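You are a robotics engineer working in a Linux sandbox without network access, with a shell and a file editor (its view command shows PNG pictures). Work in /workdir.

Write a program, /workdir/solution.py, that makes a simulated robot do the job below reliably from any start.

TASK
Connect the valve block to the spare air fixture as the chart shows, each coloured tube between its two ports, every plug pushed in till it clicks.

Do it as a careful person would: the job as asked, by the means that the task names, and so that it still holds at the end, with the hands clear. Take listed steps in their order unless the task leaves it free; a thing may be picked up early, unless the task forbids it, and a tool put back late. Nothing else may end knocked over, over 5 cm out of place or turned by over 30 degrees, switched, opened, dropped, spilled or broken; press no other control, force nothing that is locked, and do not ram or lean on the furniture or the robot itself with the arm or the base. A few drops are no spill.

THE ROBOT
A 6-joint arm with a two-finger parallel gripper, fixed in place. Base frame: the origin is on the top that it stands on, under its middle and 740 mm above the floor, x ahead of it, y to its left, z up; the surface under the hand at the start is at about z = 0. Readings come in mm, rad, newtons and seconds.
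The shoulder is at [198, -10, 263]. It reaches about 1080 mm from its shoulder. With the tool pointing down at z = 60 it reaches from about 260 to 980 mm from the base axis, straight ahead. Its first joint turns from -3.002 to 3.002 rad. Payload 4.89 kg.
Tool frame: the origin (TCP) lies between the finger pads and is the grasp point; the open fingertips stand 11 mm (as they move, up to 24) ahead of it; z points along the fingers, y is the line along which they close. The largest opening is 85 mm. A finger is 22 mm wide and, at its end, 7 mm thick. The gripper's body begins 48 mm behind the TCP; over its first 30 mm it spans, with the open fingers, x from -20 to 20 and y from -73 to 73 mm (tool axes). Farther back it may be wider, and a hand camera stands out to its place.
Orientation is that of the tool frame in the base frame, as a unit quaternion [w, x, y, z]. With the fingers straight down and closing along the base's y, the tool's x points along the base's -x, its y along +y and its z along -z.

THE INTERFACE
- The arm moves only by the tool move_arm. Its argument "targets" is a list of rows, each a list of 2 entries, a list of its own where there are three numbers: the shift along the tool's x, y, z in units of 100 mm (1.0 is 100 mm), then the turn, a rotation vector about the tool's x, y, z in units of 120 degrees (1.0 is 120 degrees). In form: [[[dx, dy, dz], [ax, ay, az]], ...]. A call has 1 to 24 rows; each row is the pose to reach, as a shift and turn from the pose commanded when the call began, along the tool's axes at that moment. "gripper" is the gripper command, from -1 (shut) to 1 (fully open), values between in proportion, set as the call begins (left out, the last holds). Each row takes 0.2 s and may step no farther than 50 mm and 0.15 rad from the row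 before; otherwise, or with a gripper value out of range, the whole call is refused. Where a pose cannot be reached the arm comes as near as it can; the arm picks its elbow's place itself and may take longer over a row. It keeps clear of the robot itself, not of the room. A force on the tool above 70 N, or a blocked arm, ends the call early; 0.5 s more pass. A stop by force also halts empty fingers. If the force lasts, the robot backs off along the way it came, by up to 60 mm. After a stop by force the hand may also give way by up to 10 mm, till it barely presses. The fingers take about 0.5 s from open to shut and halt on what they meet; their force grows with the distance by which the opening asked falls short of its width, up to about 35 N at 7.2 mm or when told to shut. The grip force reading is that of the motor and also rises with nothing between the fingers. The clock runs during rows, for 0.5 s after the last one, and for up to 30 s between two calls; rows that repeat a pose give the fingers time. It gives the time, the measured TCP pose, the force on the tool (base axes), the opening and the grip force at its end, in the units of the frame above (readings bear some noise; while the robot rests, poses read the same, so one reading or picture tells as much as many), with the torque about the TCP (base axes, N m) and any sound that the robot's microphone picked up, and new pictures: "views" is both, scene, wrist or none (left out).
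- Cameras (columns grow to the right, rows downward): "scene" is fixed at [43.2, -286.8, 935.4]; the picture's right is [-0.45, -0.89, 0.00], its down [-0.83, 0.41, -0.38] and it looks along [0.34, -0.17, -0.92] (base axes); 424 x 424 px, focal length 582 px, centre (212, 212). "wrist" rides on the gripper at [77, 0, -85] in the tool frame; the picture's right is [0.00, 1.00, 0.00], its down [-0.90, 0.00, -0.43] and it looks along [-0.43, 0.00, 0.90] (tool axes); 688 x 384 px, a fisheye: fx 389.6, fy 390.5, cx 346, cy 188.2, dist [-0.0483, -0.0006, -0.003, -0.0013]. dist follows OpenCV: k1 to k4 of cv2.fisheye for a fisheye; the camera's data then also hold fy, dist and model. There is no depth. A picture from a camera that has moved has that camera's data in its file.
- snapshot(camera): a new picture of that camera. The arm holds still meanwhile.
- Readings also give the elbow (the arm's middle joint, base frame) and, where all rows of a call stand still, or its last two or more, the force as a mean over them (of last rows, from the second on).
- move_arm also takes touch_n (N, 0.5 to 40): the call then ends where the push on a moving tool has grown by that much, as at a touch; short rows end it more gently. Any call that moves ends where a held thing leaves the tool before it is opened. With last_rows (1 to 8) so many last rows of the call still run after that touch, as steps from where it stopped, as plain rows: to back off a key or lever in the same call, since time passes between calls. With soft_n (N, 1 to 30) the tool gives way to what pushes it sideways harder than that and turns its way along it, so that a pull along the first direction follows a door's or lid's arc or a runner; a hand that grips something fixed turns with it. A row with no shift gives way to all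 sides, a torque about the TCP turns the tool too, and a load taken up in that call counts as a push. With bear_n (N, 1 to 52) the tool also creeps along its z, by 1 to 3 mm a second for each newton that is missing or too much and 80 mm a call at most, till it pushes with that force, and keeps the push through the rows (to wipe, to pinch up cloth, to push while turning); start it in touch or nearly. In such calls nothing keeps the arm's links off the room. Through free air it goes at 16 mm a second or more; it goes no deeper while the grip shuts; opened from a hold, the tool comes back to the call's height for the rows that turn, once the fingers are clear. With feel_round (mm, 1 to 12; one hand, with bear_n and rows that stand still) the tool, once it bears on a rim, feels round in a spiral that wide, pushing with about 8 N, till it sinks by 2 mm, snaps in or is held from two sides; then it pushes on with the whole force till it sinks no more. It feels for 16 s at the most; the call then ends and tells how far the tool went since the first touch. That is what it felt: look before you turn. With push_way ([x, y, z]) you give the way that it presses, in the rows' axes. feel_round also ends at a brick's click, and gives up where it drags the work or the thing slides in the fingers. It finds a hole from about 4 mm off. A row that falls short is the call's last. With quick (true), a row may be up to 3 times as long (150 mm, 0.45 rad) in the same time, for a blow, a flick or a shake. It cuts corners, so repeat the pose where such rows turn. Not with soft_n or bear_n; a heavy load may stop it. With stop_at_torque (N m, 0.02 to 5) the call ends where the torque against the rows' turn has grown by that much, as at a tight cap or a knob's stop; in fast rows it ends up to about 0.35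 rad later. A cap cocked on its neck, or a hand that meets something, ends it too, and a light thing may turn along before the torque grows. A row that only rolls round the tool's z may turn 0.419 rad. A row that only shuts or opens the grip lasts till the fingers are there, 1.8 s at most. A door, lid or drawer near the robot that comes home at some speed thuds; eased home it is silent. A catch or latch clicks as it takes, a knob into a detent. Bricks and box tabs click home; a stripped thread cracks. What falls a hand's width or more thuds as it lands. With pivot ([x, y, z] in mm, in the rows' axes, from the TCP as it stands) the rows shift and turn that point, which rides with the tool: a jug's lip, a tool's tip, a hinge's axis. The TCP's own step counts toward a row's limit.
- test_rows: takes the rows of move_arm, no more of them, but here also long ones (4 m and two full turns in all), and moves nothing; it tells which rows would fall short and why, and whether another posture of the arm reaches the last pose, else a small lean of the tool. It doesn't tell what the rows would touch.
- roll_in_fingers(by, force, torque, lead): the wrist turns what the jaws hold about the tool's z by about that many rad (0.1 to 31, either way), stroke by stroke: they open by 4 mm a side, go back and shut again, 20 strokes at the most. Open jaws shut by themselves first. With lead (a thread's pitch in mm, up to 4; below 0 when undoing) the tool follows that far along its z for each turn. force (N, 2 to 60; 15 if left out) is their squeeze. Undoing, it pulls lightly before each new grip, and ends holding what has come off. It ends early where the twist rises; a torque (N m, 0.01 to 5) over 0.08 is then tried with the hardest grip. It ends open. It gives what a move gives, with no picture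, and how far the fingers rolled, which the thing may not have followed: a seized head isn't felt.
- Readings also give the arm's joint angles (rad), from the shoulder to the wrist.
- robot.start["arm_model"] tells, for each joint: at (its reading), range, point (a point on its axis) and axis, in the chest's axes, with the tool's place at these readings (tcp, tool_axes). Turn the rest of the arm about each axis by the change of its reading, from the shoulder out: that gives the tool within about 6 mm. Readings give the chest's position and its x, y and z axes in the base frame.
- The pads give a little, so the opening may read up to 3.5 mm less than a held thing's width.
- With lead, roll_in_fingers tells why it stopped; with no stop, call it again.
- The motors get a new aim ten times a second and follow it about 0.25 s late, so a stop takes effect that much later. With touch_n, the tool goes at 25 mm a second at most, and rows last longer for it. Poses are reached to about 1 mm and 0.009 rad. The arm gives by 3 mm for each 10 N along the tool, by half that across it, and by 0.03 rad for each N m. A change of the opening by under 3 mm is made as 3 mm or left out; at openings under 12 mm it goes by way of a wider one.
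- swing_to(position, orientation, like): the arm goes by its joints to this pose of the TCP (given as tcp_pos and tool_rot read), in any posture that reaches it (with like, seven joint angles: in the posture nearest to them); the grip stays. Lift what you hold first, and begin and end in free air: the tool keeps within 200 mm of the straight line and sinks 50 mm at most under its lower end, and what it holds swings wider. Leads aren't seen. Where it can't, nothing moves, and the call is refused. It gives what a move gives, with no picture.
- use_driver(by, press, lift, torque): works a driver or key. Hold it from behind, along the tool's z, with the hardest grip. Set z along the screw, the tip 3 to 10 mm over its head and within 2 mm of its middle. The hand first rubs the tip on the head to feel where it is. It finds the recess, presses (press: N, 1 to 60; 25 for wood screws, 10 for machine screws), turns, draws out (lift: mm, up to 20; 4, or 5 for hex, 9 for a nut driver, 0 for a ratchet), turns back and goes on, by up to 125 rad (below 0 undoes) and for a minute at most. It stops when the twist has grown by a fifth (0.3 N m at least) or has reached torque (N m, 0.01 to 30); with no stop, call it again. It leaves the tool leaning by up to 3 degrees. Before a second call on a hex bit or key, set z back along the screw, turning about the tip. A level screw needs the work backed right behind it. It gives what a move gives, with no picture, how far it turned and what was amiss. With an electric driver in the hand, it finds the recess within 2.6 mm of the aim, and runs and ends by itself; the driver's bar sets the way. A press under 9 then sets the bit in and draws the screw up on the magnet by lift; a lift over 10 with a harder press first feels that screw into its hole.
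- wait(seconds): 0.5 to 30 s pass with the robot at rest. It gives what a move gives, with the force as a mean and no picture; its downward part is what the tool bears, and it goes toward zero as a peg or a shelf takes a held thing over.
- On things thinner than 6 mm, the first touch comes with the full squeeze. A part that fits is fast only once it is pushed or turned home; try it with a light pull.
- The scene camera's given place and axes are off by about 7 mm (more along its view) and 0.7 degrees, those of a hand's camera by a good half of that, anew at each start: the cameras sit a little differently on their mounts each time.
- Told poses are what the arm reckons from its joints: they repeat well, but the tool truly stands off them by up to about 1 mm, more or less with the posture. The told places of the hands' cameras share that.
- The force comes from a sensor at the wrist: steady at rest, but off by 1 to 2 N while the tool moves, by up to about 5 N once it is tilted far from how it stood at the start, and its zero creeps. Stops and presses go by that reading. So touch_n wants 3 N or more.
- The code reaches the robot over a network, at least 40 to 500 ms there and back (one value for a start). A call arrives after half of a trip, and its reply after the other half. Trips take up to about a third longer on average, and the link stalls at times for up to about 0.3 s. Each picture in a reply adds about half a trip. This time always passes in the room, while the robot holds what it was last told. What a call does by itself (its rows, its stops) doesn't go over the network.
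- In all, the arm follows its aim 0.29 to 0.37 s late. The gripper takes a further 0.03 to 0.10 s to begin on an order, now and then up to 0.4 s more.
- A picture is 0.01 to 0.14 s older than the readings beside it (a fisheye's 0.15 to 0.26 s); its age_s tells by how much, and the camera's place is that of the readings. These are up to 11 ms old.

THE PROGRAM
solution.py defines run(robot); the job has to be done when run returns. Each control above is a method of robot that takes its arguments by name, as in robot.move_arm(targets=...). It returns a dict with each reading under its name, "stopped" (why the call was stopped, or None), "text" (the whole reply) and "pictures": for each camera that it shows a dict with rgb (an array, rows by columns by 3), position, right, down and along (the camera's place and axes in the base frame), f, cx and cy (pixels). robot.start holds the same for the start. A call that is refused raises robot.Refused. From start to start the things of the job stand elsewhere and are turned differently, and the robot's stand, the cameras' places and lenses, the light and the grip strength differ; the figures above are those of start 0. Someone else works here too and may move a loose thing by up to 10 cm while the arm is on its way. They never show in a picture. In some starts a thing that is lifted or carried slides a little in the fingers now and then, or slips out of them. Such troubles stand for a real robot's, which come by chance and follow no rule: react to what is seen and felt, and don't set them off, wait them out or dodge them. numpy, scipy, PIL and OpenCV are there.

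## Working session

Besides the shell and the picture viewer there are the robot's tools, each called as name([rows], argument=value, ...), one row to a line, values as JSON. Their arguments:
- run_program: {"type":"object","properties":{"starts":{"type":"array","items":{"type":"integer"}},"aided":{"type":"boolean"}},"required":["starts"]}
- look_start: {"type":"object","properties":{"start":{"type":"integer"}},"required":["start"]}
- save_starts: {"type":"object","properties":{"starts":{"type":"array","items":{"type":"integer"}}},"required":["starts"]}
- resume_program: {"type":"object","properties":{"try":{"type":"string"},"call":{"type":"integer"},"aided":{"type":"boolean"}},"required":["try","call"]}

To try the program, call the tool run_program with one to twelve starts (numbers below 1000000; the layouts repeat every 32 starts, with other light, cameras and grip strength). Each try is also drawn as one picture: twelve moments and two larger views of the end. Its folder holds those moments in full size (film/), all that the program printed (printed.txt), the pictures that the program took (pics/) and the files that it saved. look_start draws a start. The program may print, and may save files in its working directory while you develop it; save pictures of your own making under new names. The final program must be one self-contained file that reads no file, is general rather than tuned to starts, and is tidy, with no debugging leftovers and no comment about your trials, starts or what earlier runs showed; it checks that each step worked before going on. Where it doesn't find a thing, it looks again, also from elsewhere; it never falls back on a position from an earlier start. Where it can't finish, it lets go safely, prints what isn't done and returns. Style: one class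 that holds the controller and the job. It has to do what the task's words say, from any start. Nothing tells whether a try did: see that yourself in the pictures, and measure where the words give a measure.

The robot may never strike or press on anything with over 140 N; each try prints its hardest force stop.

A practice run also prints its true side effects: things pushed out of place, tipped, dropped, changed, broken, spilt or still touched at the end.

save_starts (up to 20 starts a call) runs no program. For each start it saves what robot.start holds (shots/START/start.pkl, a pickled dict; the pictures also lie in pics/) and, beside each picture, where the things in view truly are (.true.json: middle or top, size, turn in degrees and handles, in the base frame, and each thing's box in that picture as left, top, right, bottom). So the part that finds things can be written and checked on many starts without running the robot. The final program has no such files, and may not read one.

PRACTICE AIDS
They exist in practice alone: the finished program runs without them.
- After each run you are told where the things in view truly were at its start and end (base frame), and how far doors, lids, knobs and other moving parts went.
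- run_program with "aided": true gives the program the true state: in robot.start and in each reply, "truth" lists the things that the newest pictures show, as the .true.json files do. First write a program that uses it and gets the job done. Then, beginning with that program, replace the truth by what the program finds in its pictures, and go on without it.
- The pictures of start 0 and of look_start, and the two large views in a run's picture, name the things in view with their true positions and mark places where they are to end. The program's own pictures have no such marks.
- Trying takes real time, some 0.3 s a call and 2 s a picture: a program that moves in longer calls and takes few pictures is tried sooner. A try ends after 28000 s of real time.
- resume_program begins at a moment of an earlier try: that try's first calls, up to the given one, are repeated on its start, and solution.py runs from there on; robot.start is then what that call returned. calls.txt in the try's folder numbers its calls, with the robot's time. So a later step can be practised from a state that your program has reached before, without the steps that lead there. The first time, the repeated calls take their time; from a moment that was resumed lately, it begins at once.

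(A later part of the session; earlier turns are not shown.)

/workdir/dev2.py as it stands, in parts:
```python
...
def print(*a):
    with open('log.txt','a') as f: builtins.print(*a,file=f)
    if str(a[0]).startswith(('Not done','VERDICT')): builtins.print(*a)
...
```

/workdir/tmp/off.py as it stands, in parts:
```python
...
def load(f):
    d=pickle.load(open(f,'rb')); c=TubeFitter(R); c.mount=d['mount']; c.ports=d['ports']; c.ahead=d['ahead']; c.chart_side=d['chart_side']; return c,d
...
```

```bash
cd /workdir && cp main.py solution.py && cmp solution.py runs/060_start5133/solution.py && echo same; for d in runs/061_*; do echo "### $d $(grep -c UNPLUG $d/log.txt) unplug, $(grep -c 'push False' $d/log.txt) pushfail, $(grep -c 'take False' $d/log.txt) takefail, $(grep -c ASIDE $d/log.txt) aside, $(grep -c 'left the tool' $d/log.txt) slips, $(grep -c 'out of reach' $d/log.txt) reach, $(grep -c 'LOOK got' $d/log.txt) look, $(grep -c 'chart None' $d/log.txt) chart";  grep -B2 "UNPLUG\|push False\|take False\|ASIDE\|left the tool\|out of reach\|thud\|NOT THERE" $d/log.txt | cut -c1-190; done
```

```text
same
### runs/061_start4030 0 unplug, 0 pushfail, 0 takefail, 1 aside, 1 slips, 0 reach, 0 look, 0 chart
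    plan [ 348. -190.    6.   15.   -0.] None
    plan [  87. -263.    6.  196.    0.] None
  ASIDE white
--
  find 11 yellow 40.0 n 197  0.98 [  74. -432.    6.  194.   -0.] err [ 1.2 -0.6  0.2] dip 0 
  take True n 202 slant 45.0 kind (45.0, 0, 0.0) depth 5.3 open 24.0 w 13.0 clut 0.0 gap 13.9 [12.7  0.  40.1]
   ! call 204 t 379.7 pos [ 111.9 -420.1  152.6] F [-0.9, -1.1, -0.1] gap 0.0 ['stopped in row 7: the held thing left the tool; the commanded pose is now the measured one']
### runs/061_start4032 0 unplug, 1 pushfail, 0 takefail, 1 aside, 0 slips, 0 reach, 0 look, 0 chart
   ! call 80 t 181.6 pos [ 398.8 -525.5   78.6] F [-0.1, -0.8, 0.1] gap 11.9 ['the tool went since the first touch: [-4.0, -4.3, -6.0]']
   ! call 84 t 197.1 pos [ 397.9 -519.8   77.8] F [0.5, -1.0, -0.1] gap 11.9 ['the tool went since the first touch: [-2.5, 2.1, -3.7]']
  push False n 84 az -15 tip-port [ -3.4   2.2 -17.9] ang [-14.4  36.1   0.8]
--
    plan [ 344. -216.    6.    2.    0.] None
    plan [  68. -230.    6.  182.   -0.] None
  ASIDE red
### runs/061_start5122 0 unplug, 1 pushfail, 0 takefail, 0 aside, 0 slips, 0 reach, 0 look, 0 chart
   ! call 90 t 248.0 pos [ 399.6 -623.6   79. ] F [-0.5, 1.6, 2.4] gap 11.9 ['the tool went since the first touch: [-4.0, -2.3, -9.2]']
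   ! call 94 t 261.4 pos [ 399.4 -619.6   77.2] F [-1.1, 1.6, 1.6] gap 11.9 ['the tool went since the first touch: [-3.5, 1.8, -10.0]']
  push False n 95 az -15 tip-port [-4.9  1.7 10.2] ang [-14.8  37.9  -0.7]
### runs/061_start5124 0 unplug, 0 pushfail, 0 takefail, 0 aside, 0 slips, 0 reach, 0 look, 0 chart
### runs/061_start5125 0 unplug, 1 pushfail, 0 takefail, 0 aside, 0 slips, 0 reach, 0 look, 0 chart
   ! call 314 t 715.4 pos [ 261.3 -603.8   72.7] F [2.6, 4.3, -0.5] gap 12.2 ['the tool went since the first touch: [0.5, 5.4, -13.6]']
   ! call 318 t 727.7 pos [ 253.9 -609.9   72.4] F [1.1, 2.8, -0.7] gap 11.9 ['the tool went since the first touch: [-5.8, 1.4, -13.6]']
  push False n 319 az 165 tip-port [-6.2  1.8  9.5] ang [165.8  56.    0.6]
### runs/061_start5127 0 unplug, 0 pushfail, 0 takefail, 1 aside, 0 slips, 0 reach, 0 look, 0 chart
    plan [ 377. -342.    6.  318.    0.] None
    plan [ 134. -225.    6.  164.   -0.] None
  ASIDE red
### runs/061_start5129 0 unplug, 0 pushfail, 0 takefail, 1 aside, 0 slips, 0 reach, 0 look, 0 chart
    plan [ 326. -171.    6.   19.   -0.] None
    plan [  70. -258.    6.  200.   -0.] None
  ASIDE white
### runs/061_start5133 0 unplug, 0 pushfail, 0 takefail, 0 aside, 0 slips, 0 reach, 0 look, 0 chart
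```

```bash
cd /workdir && cat runs/060_start5122/pics/377_wrist.json | head -c 500; echo; cat > tmp/seq.py <<'EOF'
import sys,glob,json,re
for d in sorted(glob.glob('/workdir/runs/%s_*'%sys.argv[1])):
    calls=[l.split() for l in open(d+'/calls.txt')]
    calls=[c for c in calls if c and c[0].isdigit()]
    pics=sorted(f for f in glob.glob(d+'/pics/*_wrist.json') if not f.endswith('/000_wrist.json'))
    snaps=[i for i,c in enumerate(calls) if c[3]=='snapshot']
    if len(pics)!=len(snaps): print('mismatch',len(pics),len(snaps))
    out=[];k=7
    while k<len(snaps):
        z=json.load(open(pics[k]))['position'][2]
        if z<230: kind,n='t',1
        else:
            z=json.load(open(pics[min(k+1,len(pics)-1)]))['position'][2]
            kind,n=('L' if z>420 else 'i' if z>365 else 'm'),3
        e=snaps[min(k+n-1,len(snaps)-1)]; nx=snaps[k+n] if k+n<len(snaps) else len(calls)
        mv=sum(c[3]=='move_arm' for c in calls[e:nx])-1
        out.append(kind+(str(mv) if mv>0 else '')); k+=n
    print(d[-9:],len(calls),' '.join(out))
EOF
python3 tmp/seq.py 059; python3 tmp/seq.py 060; python3 tmp/seq.py 061
```

```text
{"position": [186.0, -710.3, 164.2], "right": [-0.1058, 0.9944, -0.0007], "down": [0.9385, 0.0996, -0.3305], "along": [-0.3285, -0.0356, -0.9438], "f": 389.6, "cx": 346.0, "cy": 188.2, "fy": 390.5, "dist": [-0.0483, -0.0006, -0.003, -0.0013], "model": "fisheye", "age_s": 0.249}
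start4022 332 L m t14 m t21 L m t14 m t12 L m t14 m t13 L m t14 m t19 L m t14 m t13 i
start4023 339 L m t15 m t13 L m t15 m t12 L m t18 m t13 L m t17 m t20 L m t21 m t12 i
start4024 335 L m t14 m t13 L m t15 m t12 L m t14 m t13 L m t15 m t19 L m t21 m t12 i
start4025 330 L m t15 m t13 L m t14 m t17 L m t14 m t18 L m t14 m t13 L m t15 m t12 i
start4026 369 L m t15 m23 m m t16 L m t14 m t19 L m t14 m t16 L m t15 m t13 L m t14 m t13 i
start4027 329 L m t14 m t18 L m t15 m t12 L m t15 m t13 L m t15 m t13 L m t14 m t14 i
start4028 361 L m t13 m t30 L m t14 m t19 L m t14 m t18 L m t14 m t13 L m t22 m t18 i
start4029 335 L m t15 m t13 L m t15 m t12 L m t14 m t18 L m t14 m t19 L m t15 m t18 i
start4030 430 L L m t11 L m t14 m t13 L m t14 m t17 L m t15 m t6 m t12 L m t15 m t13 i m t20 L m t15 m t19 i
start4031 328 L m t15 m t13 L m t15 m t12 L m t14 m t13 L m t15 m t19 L m t15 m t12 i
start4032 445 L m t14 m t13 i m20 i m m t13 L L m t11 L m t15 m t14 L m t15 m t13 L m t20 m t13 L m t15 m t12 i
start4033 318 L m t14 m t12 L m t15 m t11 L m t15 m t13 L m t14 m t13 L m t14 m t13 i
start5122 383 L m t14 m t13 L m t15 m t12 L m t14 m t20 L m t15 m t27 i m t19 L m t14 m t20 i
start5123 337 L m t15 m t13 L m t15 m t13 L m t14 m t19 L m t14 m t20 L m t15 m t14 i
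start5124 406 L m t15 m t19 L m t15 m t50 i m t12 L m t15 m t13 L m t20 m t19 L m t15 m t12 i
start5125 503 L m t15 m t13 i m t21 L m t17 m t47 i m t12 L m t15 m t13 L m t15 m t19 L m t15 m t50 i m t13 i
start5126 359 L m t15 m t20 L m t15 m t12 L m t14 m t19 L m t6 L m t14 m t14 L m t15 m t12 i
start5127 488 L m t17 m t18 i m t13 L L m t11 L m L m t11 L m t24 m m t18 L m t14 m t13 L m t15 m t13 L m t15 m t21 i
start5128 336 L m t14 m t19 L m t15 m t12 L m t14 m t19 L m t15 m t13 L m t22 m t12 i
start5129 414 L L m t11 L m t14 m t18 L m t3 L m t14 m t17 L m t15 m t13 L m t17 m t19 L m t14 m t21 i
start5130 352 L m t14 m t20 L m t19 m t12 L m t19 m t13 L m t18 m t13 L m t21 m t18 i
start5131 343 L m t20 m t18 L m t15 m t12 L m t14 m t19 L m t14 m t13 L m t22 m t13 i
start5132 333 L m t14 m t13 L m t15 m t12 L m t14 m t13 L m t19 m t19 L m t15 m t13 i
start5133 524 L m t14 m t27 i m20 i m m21 i m m t13 L m t14 m t45 i m t12 L m t14 m t19 L m t14 m t19 L m t14 m t12 i
start4030 405 L L m t11 L m t14 m t14 L m t15 m t12 L m t6 L m t15 m t13 L m t19 m t12 L m t15 m t19 i
start4032 414 L m t14 m t26 i m t13 L L m t11 L m t14 m t12 L m t14 m t12 L m t15 m t18 L m t14 m t13 i
start5122 398 L m t19 m t34 i m t21 L m t15 m t12 L m t14 m t20 L m t15 m t20 L m t14 m t13 i
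start5124 340 L m t15 m t19 L m t14 m t12 L m t15 m t13 L m t22 m t12 L m t15 m t20 i
start5125 414 L m t22 m t13 L m t14 m t13 L m t14 m t20 L m t15 m t20 L m t29 i L m t21 m m t13 i
start5127 378 L m t14 m t13 L L m t11 L m t18 m t12 L m t14 m t13 L m t15 m t13 L1 m t14 m t19 i
start5129 394 L L m t11 L m t15 m t20 L m t18 m t12 L m t15 m t13 L m t18 m t19 L m t14 m t21 i
start5133 343 L m t14 m t31 L m t14 m t12 L m t18 m t13 L m t18 m t13 L m t14 m t12 i
```

run_program(starts=[6414,6415,6416,6417,6418,6419,6420,6421,7005,7010,7015,7020])

```text
start 6414: the program ran to its end; ended at 695 s after 351 calls; force stops 0; side effects: none; picture: runs/062_start6414/film.png
truly, at the start (base frame, mm): red air tube middle [250.0, -338.0, 4.0]; red plug middle [394.0, -340.0, 6.0], turned -90.0 degrees; red plug middle [106.0, -341.0, 6.0], turned -90.0 degrees; blue air tube middle [235.0, -752.0, 4.0]; blue plug middle [377.0, -735.0, 6.0], turned -92.0 degrees; blue plug middle [93.0, -775.0, 6.0], turned -83.0 degrees; yellow air tube middle [255.0, -408.0, 4.0]; yellow plug middle [398.0, -386.0, 6.0], turned -80.0 degrees; yellow plug middle [114.0, -434.0, 6.0], turned -80.0 degrees; black air tube middle [265.0, -771.0, 7.0]; black plug middle [400.0, -821.0, 6.0], turned -111.0 degrees; black plug middle [136.0, -708.0, 6.0], turned -119.0 degrees; white air tube middle [444.0, -279.0, 4.0]; white plug middle [588.0, -270.0, 6.0], turned -86.0 degrees; white plug middle [301.0, -291.0, 6.0], turned -86.0 degrees; tube chart middle [612.0, -578.0, 133.0], turned -90.0 degrees
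truly, at the end (base frame, mm): red air tube middle [338.0, -489.0, 135.0]; red plug middle [385.0, -473.0, 63.0], turned -103.0 degrees; red plug middle [280.0, -509.0, 59.0], turned -68.0 degrees; blue air tube middle [337.0, -550.0, 134.0]; blue plug middle [385.0, -509.0, 63.0], turned -76.0 degrees; blue plug middle [280.0, -581.0, 59.0], turned -107.0 degrees; yellow air tube middle [335.0, -503.0, 134.0]; yellow plug middle [385.0, -545.0, 63.0], turned -120.0 degrees; yellow plug middle [280.0, -473.0, 59.0], turned -75.0 degrees; black air tube middle [337.0, -602.0, 136.0]; black plug middle [280.0, -617.0, 59.0], turned 74.0 degrees; black plug middle [385.0, -581.0, 63.0], turned 78.0 degrees; white air tube middle [339.0, -569.0, 132.0]; white plug middle [385.0, -617.0, 63.0], turned -120.0 degrees; white plug middle [280.0, -545.0, 59.0], turned -39.0 degrees

start 6415: the program ran to its end; ended at 707 s after 355 calls; force stops 0; side effects: none; picture: runs/062_start6415/film.png
truly, at the start (base frame, mm): red air tube middle [253.0, -286.0, 4.0]; red plug middle [391.0, -247.0, 6.0], turned -73.0 degrees; red plug middle [115.0, -330.0, 6.0], turned -73.0 degrees; blue air tube middle [244.0, -757.0, 4.0]; blue plug middle [385.0, -728.0, 6.0], turned -82.0 degrees; blue plug middle [102.0, -778.0, 6.0], turned -82.0 degrees; yellow air tube middle [286.0, -359.0, 7.0]; yellow plug middle [428.0, -335.0, 6.0], turned -80.0 degrees; yellow plug middle [145.0, -386.0, 6.0], turned -83.0 degrees; black air tube middle [271.0, -738.0, 7.0]; black plug middle [408.0, -780.0, 6.0], turned -106.0 degrees; black plug middle [135.0, -690.0, 6.0], turned -106.0 degrees; white air tube middle [322.0, -343.0, 6.0]; white plug middle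 [454.0, -402.0, 7.0], turned -114.0 degrees; white plug middle [191.0, -283.0, 7.0], turned -116.0 degrees; tube chart middle [615.0, -543.0, 133.0], turned -89.0 degrees
truly, at the end (base frame, mm): red air tube middle [339.0, -501.0, 134.0]; red plug middle [280.0, -509.0, 59.0], turned 112.0 degrees; red plug middle [385.0, -473.0, 63.0], turned 75.0 degrees; blue air tube middle [340.0, -553.0, 133.0]; blue plug middle [385.0, -509.0, 63.0], turned -47.0 degrees; blue plug middle [280.0, -581.0, 59.0], turned -108.0 degrees; yellow air tube middle [336.0, -508.0, 135.0]; yellow plug middle [385.0, -545.0, 63.0], turned -112.0 degrees; yellow plug middle [280.0, -473.0, 59.0], turned -76.0 degrees; black air tube middle [338.0, -601.0, 136.0]; black plug middle [280.0, -617.0, 59.0], turned 74.0 degrees; black plug middle [385.0, -581.0, 63.0], turned 77.0 degrees; white air tube middle [340.0, -568.0, 131.0]; white plug middle [280.0, -545.0, 59.0], turned 171.0 degrees; white plug middle [385.0, -617.0, 63.0], turned 19.0 degrees

start 6416: the program ran to its end; ended at 849 s after 354 calls; force stops 0; side effects: none; picture: runs/062_start6416/film.png
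truly, at the start (base frame, mm): red air tube middle [272.0, -282.0, 4.0]; red plug middle [411.0, -246.0, 6.0], turned -72.0 degrees; red plug middle [133.0, -322.0, 6.0], turned -74.0 degrees; blue air tube middle [263.0, -748.0, 7.0]; blue plug middle [403.0, -715.0, 6.0], turned -79.0 degrees; blue plug middle [121.0, -770.0, 6.0], turned -84.0 degrees; yellow air tube middle [218.0, -424.0, 4.0]; yellow plug middle [352.0, -370.0, 6.0], turned -67.0 degrees; yellow plug middle [87.0, -482.0, 6.0], turned -67.0 degrees; black air tube middle [293.0, -756.0, 4.0]; black plug middle [425.0, -815.0, 6.0], turned -112.0 degrees; black plug middle [162.0, -699.0, 6.0], turned -106.0 degrees; white air tube middle [206.0, -312.0, 6.0]; white plug middle [330.0, -240.0, 7.0], turned -52.0 degrees; white plug middle [76.0, -375.0, 6.0], turned -66.0 degrees
truly, at the end (base frame, mm): red air tube middle [340.0, -496.0, 134.0]; red plug middle [280.0, -509.0, 59.0], turned 110.0 degrees; red plug middle [385.0, -473.0, 63.0], turned 72.0 degrees; blue air tube middle [338.0, -547.0, 134.0]; blue plug middle [280.0, -581.0, 59.0], turned 72.0 degrees; blue plug middle [385.0, -509.0, 63.0], turned 106.0 degrees; yellow air tube middle [335.0, -508.0, 134.0]; yellow plug middle [280.0, -473.0, 59.0], turned 104.0 degrees; yellow plug middle [385.0, -545.0, 63.0], turned 31.0 degrees; black air tube middle [338.0, -602.0, 136.0]; black plug middle [280.0, -617.0, 59.0], turned 74.0 degrees; black plug middle [385.0, -581.0, 63.0], turned 89.0 degrees; white air tube middle [338.0, -572.0, 133.0]; white plug middle [385.0, -617.0, 63.0], turned -78.0 degrees; white plug middle [280.0, -545.0, 59.0], turned -67.0 degrees

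start 6417: the program ran to its end; ended at 735 s after 365 calls; force stops 0; side effects: none; picture: runs/062_start6417/film.png
truly, at the start (base frame, mm): red air tube middle [260.0, -358.0, 4.0]; red plug middle [403.0, -347.0, 6.0], turned -90.0 degrees; red plug middle [118.0, -377.0, 6.0], turned -86.0 degrees; blue air tube middle [258.0, -687.0, 4.0]; blue plug middle [400.0, -709.0, 6.0], turned -100.0 degrees; blue plug middle [116.0, -660.0, 6.0], turned -100.0 degrees; yellow air tube middle [302.0, -370.0, 6.0]; yellow plug middle [445.0, -370.0, 6.0], turned -80.0 degrees; yellow plug middle [164.0, -335.0, 7.0], turned -115.0 degrees; black air tube middle [390.0, -775.0, 4.0]; black plug middle [529.0, -812.0, 6.0], turned -105.0 degrees; black plug middle [252.0, -735.0, 6.0], turned -105.0 degrees; white air tube middle [281.0, -223.0, 4.0]; white plug middle [420.0, -186.0, 6.0], turned -74.0 degrees; white plug middle [143.0, -264.0, 6.0], turned -74.0 degrees; filter bowl middle [415.0, -25.0, 47.0], turned -90.0 degrees
truly, at the end (base frame, mm): red air tube middle [338.0, -487.0, 136.0]; red plug middle [385.0, -473.0, 63.0], turned -106.0 degrees; red plug middle [280.0, -509.0, 59.0], turned -69.0 degrees; blue air tube middle [338.0, -549.0, 134.0]; blue plug middle [280.0, -581.0, 59.0], turned 71.0 degrees; blue plug middle [385.0, -509.0, 63.0], turned 97.0 degrees; yellow air tube middle [333.0, -507.0, 134.0]; yellow plug middle [280.0, -473.0, 59.0], turned 103.0 degrees; yellow plug middle [385.0, -545.0, 63.0], turned 44.0 degrees; black air tube middle [338.0, -602.0, 136.0]; black plug middle [280.0, -617.0, 59.0], turned 74.0 degrees; black plug middle [385.0, -581.0, 63.0], turned 109.0 degrees; white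 air tube middle [339.0, -573.0, 132.0]; white plug middle [280.0, -545.0, 59.0], turned 139.0 degrees; white plug middle [385.0, -617.0, 63.0], turned 105.0 degrees

start 6418: the program ran to its end; ended at 705 s after 341 calls; force stops 0; side effects: none; picture: runs/062_start6418/film.png
truly, at the start (base frame, mm): red air tube middle [385.0, -315.0, 4.0]; red plug middle [529.0, -321.0, 6.0], turned -91.0 degrees; red plug middle [241.0, -314.0, 6.0], turned -91.0 degrees; blue air tube middle [317.0, -721.0, 4.0]; blue plug middle [461.0, -718.0, 6.0], turned -89.0 degrees; blue plug middle [173.0, -720.0, 6.0], turned -89.0 degrees; yellow air tube middle [174.0, -427.0, 4.0]; yellow plug middle [315.0, -401.0, 6.0], turned -77.0 degrees; yellow plug middle [32.0, -455.0, 6.0], turned -80.0 degrees; black air tube middle [277.0, -815.0, 4.0]; black plug middle [421.0, -818.0, 6.0], turned -92.0 degrees; black plug middle [133.0, -809.0, 6.0], turned -92.0 degrees; white air tube middle [324.0, -218.0, 4.0]; white plug middle [467.0, -212.0, 6.0], turned -87.0 degrees; white plug middle [180.0, -227.0, 6.0], turned -87.0 degrees
truly, at the end (base frame, mm): red air tube middle [339.0, -489.0, 135.0]; red plug middle [385.0, -473.0, 63.0], turned -95.0 degrees; red plug middle [280.0, -509.0, 59.0], turned -70.0 degrees; blue air tube middle [337.0, -549.0, 134.0]; blue plug middle [280.0, -581.0, 59.0], turned 72.0 degrees; blue plug middle [385.0, -509.0, 63.0], turned 104.0 degrees; yellow air tube middle [334.0, -504.0, 135.0]; yellow plug middle [385.0, -545.0, 63.0], turned -127.0 degrees; yellow plug middle [280.0, -473.0, 59.0], turned -75.0 degrees; black air tube middle [337.0, -601.0, 136.0]; black plug middle [279.0, -617.0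, 59.0], turned 74.0 degrees; black plug middle [385.0, -581.0, 64.0], turned 91.0 degrees; white air tube middle [339.0, -571.0, 132.0]; white plug middle [280.0, -545.0, 59.0], turned 140.0 degrees; white plug middle [385.0, -617.0, 63.0], turned 47.0 degrees

start 6419: the program ran to its end; ended at 710 s after 323 calls; force stops 0; side effects: none; picture: runs/062_start6419/film.png
truly, at the start (base frame, mm): red air tube middle [304.0, -324.0, 4.0]; red plug middle [448.0, -336.0, 6.0], turned -94.0 degrees; red plug middle [160.0, -317.0, 6.0], turned -94.0 degrees; blue air tube middle [347.0, -750.0, 6.0]; blue plug middle [476.0, -686.0, 6.0], turned -65.0 degrees; blue plug middle [219.0, -816.0, 7.0], turned -60.0 degrees; yellow air tube middle [238.0, -418.0, 4.0]; yellow plug middle [380.0, -398.0, 6.0], turned -82.0 degrees; yellow plug middle [103.0, -462.0, 6.0], turned -65.0 degrees; black air tube middle [214.0, -791.0, 4.0]; black plug middle [356.0, -769.0, 6.0], turned -80.0 degrees; black plug middle [71.0, -811.0, 6.0], turned -81.0 degrees; white air tube middle [304.0, -238.0, 4.0]; white plug middle [448.0, -247.0, 6.0], turned -93.0 degrees; white plug middle [160.0, -234.0, 6.0], turned -93.0 degrees
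truly, at the end (base frame, mm): red air tube middle [338.0, -490.0, 135.0]; red plug middle [385.0, -473.0, 63.0], turned -90.0 degrees; red plug middle [280.0, -509.0, 59.0], turned -71.0 degrees; blue air tube middle [337.0, -549.0, 134.0]; blue plug middle [280.0, -581.0, 59.0], turned 72.0 degrees; blue plug middle [385.0, -509.0, 63.0], turned 111.0 degrees; yellow air tube middle [336.0, -503.0, 134.0]; yellow plug middle [385.0, -545.0, 63.0], turned -122.0 degrees; yellow plug middle [280.0, -473.0, 59.0], turned -75.0 degrees; black air tube middle [338.0, -605.0, 136.0]; black plug middle [385.0, -581.0, 63.0], turned -72.0 degrees; black plug middle [280.0, -617.0, 59.0], turned -105.0 degrees; white air tube middle [339.0, -571.0, 132.0]; white plug middle [280.0, -545.0, 59.0], turned 139.0 degrees; white plug middle [385.0, -617.0, 63.0], turned 48.0 degrees

start 6420: the program ran to its end; ended at 671 s after 321 calls; force stops 0; side effects: none; picture: runs/062_start6420/film.png
truly, at the start (base frame, mm): red air tube middle [215.0, -380.0, 8.0]; red plug middle [334.0, -457.0, 6.0], turned -131.0 degrees; red plug middle [81.0, -330.0, 6.0], turned -106.0 degrees; blue air tube middle [320.0, -723.0, 4.0]; blue plug middle [464.0, -722.0, 6.0], turned -95.0 degrees; blue plug middle [176.0, -722.0, 6.0], turned -94.0 degrees; yellow air tube middle [279.0, -414.0, 4.0]; yellow plug middle [421.0, -389.0, 6.0], turned -79.0 degrees; yellow plug middle [138.0, -443.0, 6.0], turned -79.0 degrees; black air tube middle [227.0, -711.0, 7.0]; black plug middle [352.0, -782.0, 6.0], turned -123.0 degrees; black plug middle [97.0, -648.0, 6.0], turned -109.0 degrees; white air tube middle [438.0, -336.0, 4.0]; white plug middle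 [580.0, -308.0, 6.0], turned -74.0 degrees; white plug middle [295.0, -352.0, 6.0], turned -89.0 degrees
truly, at the end (base frame, mm): red air tube middle [338.0, -488.0, 135.0]; red plug middle [385.0, -473.0, 63.0], turned -151.0 degrees; red plug middle [280.0, -509.0, 59.0], turned -9.0 degrees; blue air tube middle [338.0, -549.0, 134.0]; blue plug middle [280.0, -581.0, 59.0], turned 71.0 degrees; blue plug middle [385.0, -509.0, 63.0], turned 107.0 degrees; yellow air tube middle [335.0, -503.0, 134.0]; yellow plug middle [385.0, -545.0, 63.0], turned -120.0 degrees; yellow plug middle [280.0, -473.0, 59.0], turned -74.0 degrees; black air tube middle [338.0, -603.0, 136.0]; black plug middle [280.0, -617.0, 59.0], turned 74.0 degrees; black plug middle [385.0, -581.0, 63.0], turned 90.0 degrees; white air tube middle [339.0, -570.0, 132.0]; white plug middle [385.0, -617.0, 63.0], turned -134.0 degrees; white plug middle [280.0, -545.0, 59.0], turned -40.0 degrees

start 6421: the program ran to its end; ended at 727 s after 371 calls; force stops 0; side effects: none; picture: runs/062_start6421/film.png
truly, at the start (base frame, mm): red air tube middle [314.0, -337.0, 4.0]; red plug middle [458.0, -343.0, 6.0], turned -92.0 degrees; red plug middle [170.0, -335.0, 6.0], turned -92.0 degrees; blue air tube middle [298.0, -705.0, 4.0]; blue plug middle [442.0, -696.0, 6.0], turned -88.0 degrees; blue plug middle [154.0, -709.0, 6.0], turned -88.0 degrees; yellow air tube middle [396.0, -382.0, 4.0]; yellow plug middle [540.0, -385.0, 6.0], turned -91.0 degrees; yellow plug middle [252.0, -383.0, 6.0], turned -91.0 degrees; black air tube middle [276.0, -817.0, 4.0]; black plug middle [420.0, -826.0, 6.0], turned -95.0 degrees; black plug middle [133.0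, -803.0, 6.0], turned -95.0 degrees; white air tube middle [279.0, -273.0, 4.0]; white plug middle [422.0, -259.0, 6.0], turned -84.0 degrees; white plug middle [136.0, -291.0, 6.0], turned -84.0 degrees; tube chart middle [622.0, -625.0, 133.0], turned -89.0 degrees
truly, at the end (base frame, mm): red air tube middle [340.0, -488.0, 135.0]; red plug middle [385.0, -473.0, 63.0], turned -103.0 degrees; red plug middle [280.0, -509.0, 59.0], turned -71.0 degrees; blue air tube middle [337.0, -549.0, 134.0]; blue plug middle [280.0, -581.0, 59.0], turned 71.0 degrees; blue plug middle [385.0, -509.0, 63.0], turned 99.0 degrees; yellow air tube middle [334.0, -503.0, 134.0]; yellow plug middle [385.0, -545.0, 63.0], turned -134.0 degrees; yellow plug middle [280.0, -473.0, 59.0], turned -76.0 degrees; black air tube middle [338.0, -601.0, 136.0]; black plug middle [280.0, -617.0, 59.0], turned 77.0 degrees; black plug middle [385.0, -581.0, 63.0], turned 89.0 degrees; white air tube middle [339.0, -571.0, 132.0]; white plug middle [280.0, -545.0, 59.0], turned 141.0 degrees; white plug middle [385.0, -617.0, 63.0], turned 45.0 degrees

start 7005: the program ran to its end; ended at 675 s after 324 calls; force stops 0; side effects: none; picture: runs/062_start7005/film.png
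truly, at the start (base frame, mm): red air tube middle [223.0, -301.0, 4.0]; red plug middle [365.0, -273.0, 6.0], turned -78.0 degrees; red plug middle [83.0, -334.0, 6.0], turned -78.0 degrees; blue air tube middle [195.0, -618.0, 4.0]; blue plug middle [332.0, -655.0, 6.0], turned -96.0 degrees; blue plug middle [77.0, -541.0, 6.0], turned -133.0 degrees; yellow air tube middle [335.0, -316.0, 4.0]; yellow plug middle [479.0, -304.0, 6.0], turned -84.0 degrees; yellow plug middle [192.0, -333.0, 6.0], turned -84.0 degrees; black air tube middle [357.0, -738.0, 4.0]; black plug middle [499.0, -762.0, 6.0], turned -100.0 degrees; black plug middle [216.0, -711.0, 6.0], turned -100.0 degrees; white air tube middle [325.0, -215.0, 4.0]; white plug middle [467.0, -192.0, 6.0], turned -80.0 degrees; white plug middle [183.0, -242.0, 6.0], turned -80.0 degrees; tube chart middle [618.0, -485.0, 133.0], turned -90.0 degrees
truly, at the end (base frame, mm): red air tube middle [339.0, -449.0, 134.0]; red plug middle [280.0, -459.0, 59.0], turned 110.0 degrees; red plug middle [385.0, -423.0, 63.0], turned 61.0 degrees; blue air tube middle [339.0, -501.0, 134.0]; blue plug middle [385.0, -459.0, 63.0], turned -64.0 degrees; blue plug middle [280.0, -531.0, 59.0], turned -107.0 degrees; yellow air tube middle [336.0, -458.0, 135.0]; yellow plug middle [385.0, -495.0, 63.0], turned -125.0 degrees; yellow plug middle [280.0, -423.0, 59.0], turned -75.0 degrees; black air tube middle [338.0, -551.0, 136.0]; black plug middle [280.0, -567.0, 59.0], turned 75.0 degrees; black plug middle [385.0, -531.0, 63.0], turned 108.0 degrees; white air tube middle [340.0, -520.0, 131.0]; white plug middle [280.0, -495.0, 59.0], turned 140.0 degrees; white plug middle [385.0, -567.0, 63.0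], turned 45.0 degrees

start 7010: the program ran to its end; ended at 653 s after 325 calls; force stops 0; side effects: none; picture: runs/062_start7010/film.png
truly, at the start (base frame, mm): red air tube middle [259.0, -293.0, 4.0]; red plug middle [400.0, -321.0, 6.0], turned -100.0 degrees; red plug middle [117.0, -267.0, 6.0], turned -101.0 degrees; blue air tube middle [231.0, -756.0, 4.0]; blue plug middle [372.0, -788.0, 6.0], turned -104.0 degrees; blue plug middle [92.0, -721.0, 6.0], turned -104.0 degrees; yellow air tube middle [292.0, -386.0, 4.0]; yellow plug middle [434.0, -361.0, 6.0], turned -79.0 degrees; yellow plug middle [151.0, -416.0, 6.0], turned -79.0 degrees; black air tube middle [307.0, -700.0, 4.0]; black plug middle [450.0, -683.0, 6.0], turned -84.0 degrees; black plug middle [163.0, -714.0, 6.0], turned -84.0 degrees; white air tube middle [413.0, -244.0, 4.0]; white plug middle [556.0, -240.0, 6.0], turned -82.0 degrees; white plug middle [271.0, -223.0, 6.0], turned -106.0 degrees; filter bowl middle [415.0, -25.0, 47.0], turned -90.0 degrees
truly, at the end (base frame, mm): red air tube middle [338.0, -500.0, 134.0]; red plug middle [280.0, -509.0, 59.0], turned 113.0 degrees; red plug middle [385.0, -473.0, 63.0], turned 66.0 degrees; blue air tube middle [338.0, -549.0, 134.0]; blue plug middle [280.0, -581.0, 59.0], turned 74.0 degrees; blue plug middle [385.0, -509.0, 63.0], turned 117.0 degrees; yellow air tube middle [335.0, -508.0, 135.0]; yellow plug middle [385.0, -545.0, 63.0], turned -123.0 degrees; yellow plug middle [280.0, -473.0, 59.0], turned -75.0 degrees; black air tube middle [338.0, -605.0, 136.0]; black plug middle [385.0, -581.0, 63.0], turned -47.0 degrees; black plug middle [280.0, -617.0, 59.0],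 turned -105.0 degrees; white air tube middle [339.0, -571.0, 132.0]; white plug middle [280.0, -545.0, 59.0], turned 140.0 degrees; white plug middle [385.0, -617.0, 63.0], turned 68.0 degrees

start 7015: the program ran to its end; ended at 817 s after 414 calls; force stops 0; side effects: none; picture: runs/062_start7015/film.png
truly, at the start (base frame, mm): red air tube middle [263.0, -272.0, 6.0]; red plug middle [384.0, -348.0, 7.0], turned -133.0 degrees; red plug middle [129.0, -224.0, 6.0], turned -107.0 degrees; blue air tube middle [236.0, -685.0, 4.0]; blue plug middle [380.0, -689.0, 6.0], turned -94.0 degrees; blue plug middle [92.0, -676.0, 6.0], turned -93.0 degrees; yellow air tube middle [343.0, -306.0, 4.0]; yellow plug middle [486.0, -286.0, 6.0], turned -83.0 degrees; yellow plug middle [201.0, -333.0, 6.0], turned -81.0 degrees; black air tube middle [405.0, -759.0, 4.0]; black plug middle [545.0, -738.0, 6.0], turned -96.0 degrees; black plug middle [279.0, -823.0, 6.0], turned -52.0 degrees; white air tube middle [358.0, -204.0, 4.0]; white plug middle [501.0, -189.0, 6.0], turned -83.0 degrees; white plug middle [215.0, -222.0, 6.0], turned -83.0 degrees; tube chart middle [624.0, -495.0, 133.0], turned -90.0 degrees
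truly, at the end (base frame, mm): red air tube middle [342.0, -447.0, 134.0]; red plug middle [280.0, -459.0, 59.0], turned 112.0 degrees; red plug middle [385.0, -423.0, 63.0], turned 77.0 degrees; blue air tube middle [339.0, -498.0, 134.0]; blue plug middle [280.0, -531.0, 59.0], turned 72.0 degrees; blue plug middle [385.0, -459.0, 63.0], turned 78.0 degrees; yellow air tube middle [336.0, -456.0, 135.0]; yellow plug middle [385.0, -495.0, 63.0], turned -132.0 degrees; yellow plug middle [280.0, -423.0, 59.0], turned -75.0 degrees; black air tube middle [338.0, -557.0, 135.0]; black plug middle [385.0, -531.0, 63.0], turned -48.0 degrees; black plug middle [280.0, -567.0, 59.0], turned -103.0 degrees; white air tube middle [339.0, -521.0, 132.0]; white plug middle [385.0, -567.0, 63.0], turned -76.0 degrees; white plug middle [280.0, -495.0, 59.0], turned -40.0 degrees

start 7020: the program ran to its end; ended at 716 s after 339 calls; force stops 0; side effects: none; picture: runs/062_start7020/film.png
truly, at the start (base frame, mm): red air tube middle [269.0, -258.0, 7.0]; red plug middle [399.0, -196.0, 6.0], turned -66.0 degrees; red plug middle [141.0, -322.0, 6.0], turned -68.0 degrees; blue air tube middle [294.0, -761.0, 7.0]; blue plug middle [416.0, -838.0, 6.0], turned -125.0 degrees; blue plug middle [172.0, -685.0, 6.0], turned -120.0 degrees; yellow air tube middle [291.0, -378.0, 4.0]; yellow plug middle [434.0, -396.0, 6.0], turned -96.0 degrees; yellow plug middle [148.0, -365.0, 6.0], turned -96.0 degrees; black air tube middle [363.0, -767.0, 4.0]; black plug middle [507.0, -766.0, 6.0], turned -94.0 degrees; black plug middle [219.0, -765.0, 6.0], turned -93.0 degrees; white air tube middle [333.0, -242.0, 4.0]; white plug middle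 [475.0, -259.0, 6.0], turned -91.0 degrees; white plug middle [190.0, -231.0, 6.0], turned -91.0 degrees; filter bowl middle [415.0, -25.0, 47.0], turned -90.0 degrees
truly, at the end (base frame, mm): red air tube middle [341.0, -502.0, 133.0]; red plug middle [280.0, -509.0, 59.0], turned 109.0 degrees; red plug middle [385.0, -473.0, 63.0], turned 75.0 degrees; blue air tube middle [340.0, -549.0, 133.0]; blue plug middle [280.0, -581.0, 59.0], turned 70.0 degrees; blue plug middle [385.0, -509.0, 63.0], turned 76.0 degrees; yellow air tube middle [336.0, -508.0, 134.0]; yellow plug middle [385.0, -545.0, 63.0], turned -134.0 degrees; yellow plug middle [280.0, -473.0, 59.0], turned -75.0 degrees; black air tube middle [338.0, -603.0, 136.0]; black plug middle [280.0, -617.0, 59.0], turned 74.0 degrees; black plug middle [385.0, -581.0, 63.0], turned 106.0 degrees; white air tube middle [339.0, -570.0, 132.0]; white plug middle [385.0, -617.0, 63.0], turned -100.0 degrees; white plug middle [280.0, -545.0, 59.0], turned -41.0 degrees
```

```bash
cd /workdir && python3 tmp/seq.py 062; cat runs/062_*/printed.txt | wc -c; cmp solution.py runs/062_start7020/solution.py && echo "final file = last run"; grep -c "^class " solution.py; grep -n -i "trial\|debug\|start [0-9]\|truth\|pickle\|open(" solution.py
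```

```text
start6414 351 L m t14 m t13 L m t14 m t19 L m t19 m t13 L m t18 m t19 L m t21 m t18 i
start6415 355 L m t15 m t13 L m t15 m t12 L m t14 m t19 L m t6 L m t14 m t16 L m t15 m t12 i
start6416 354 L m t31 m t19 L m t15 m t12 L m t15 m t13 L m t15 m t20 L m t19 m t12 i
start6417 365 L m t15 m t13 i m t21 L m t19 m t13 L m t15 m t13 L m t15 m t13 L m t15 m t13 i
start6418 341 L m t14 m t13 L m t14 m t16 L m t14 m t18 L m t15 m t13 L m t20 m t12 i
start6419 323 L m t15 m t13 L m t18 m t12 L m t14 m t13 L m t14 m t13 L m t14 m t13 i
start6420 321 L m t14 m t20 L m t14 m t12 L m t14 m t13 L m t15 m t12 L m t15 m t12 i
start6421 371 L m t15 m t20 L m t14 m t12 L m t14 m t20 L m t15 m t20 L m t6 L m t15 m m t12 i
start7005 324 L m t15 m t13 L m t15 m t12 L m t14 m t18 L m t14 m t13 L m t15 m t13 i
start7010 325 L m t15 m t13 L m t15 m t12 L m t14 m t13 L m t15 m t19 L m t14 m t13 i
start7015 414 L m t14 m t13 L L m t11 L m t24 m t19 L m t19 m t19 L m t22 m t18 L1 m t20 m t13 i
start7020 339 L m t14 m t19 L m t15 m t12 L m t14 m t16 L m t15 m t20 L m t15 m t13 i
0
final file = last run
1
```

View /workdir/runs/062_start7015/film.png

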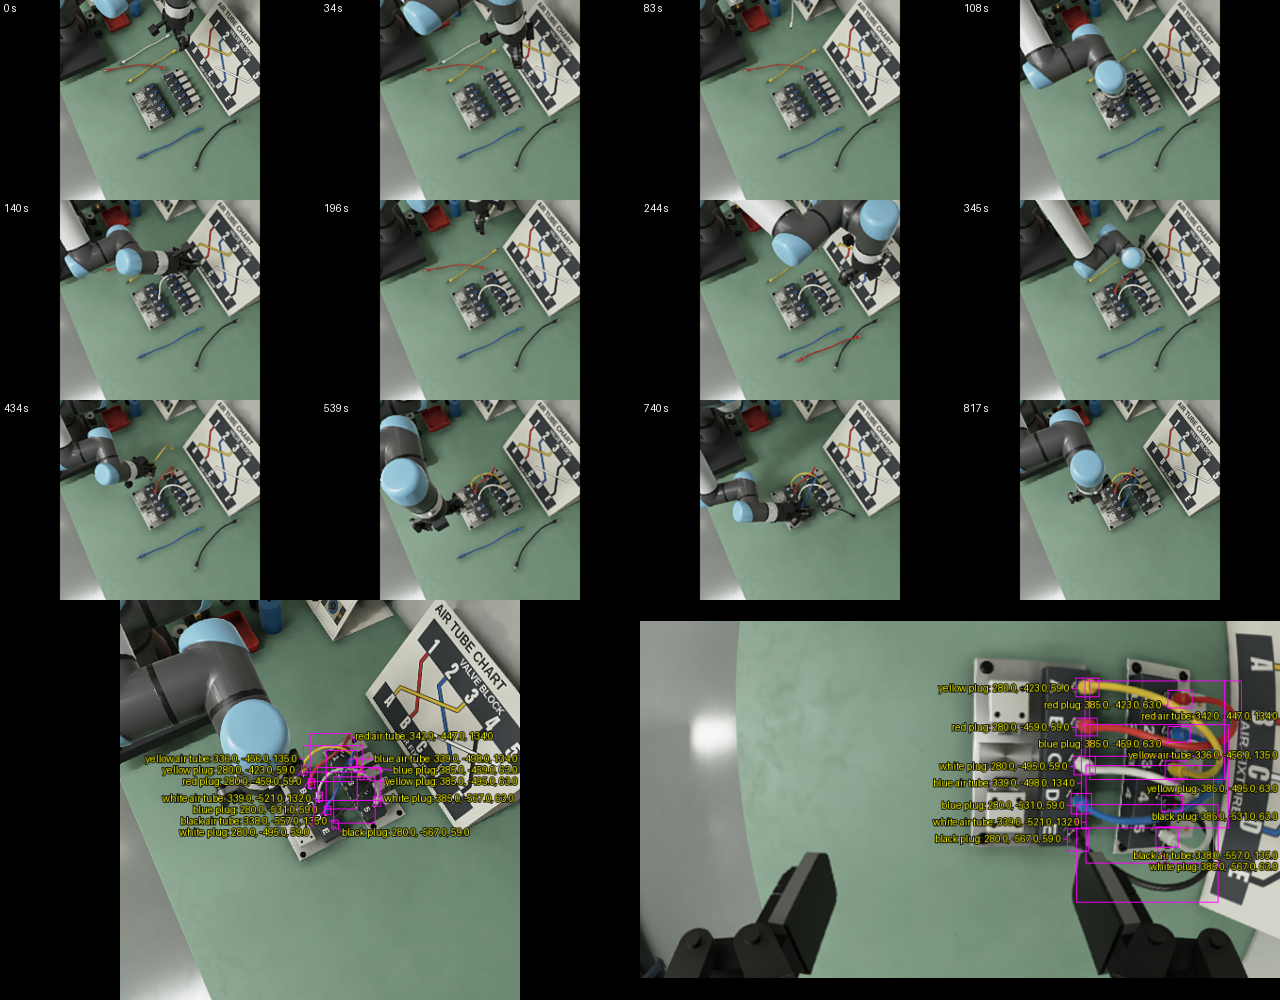

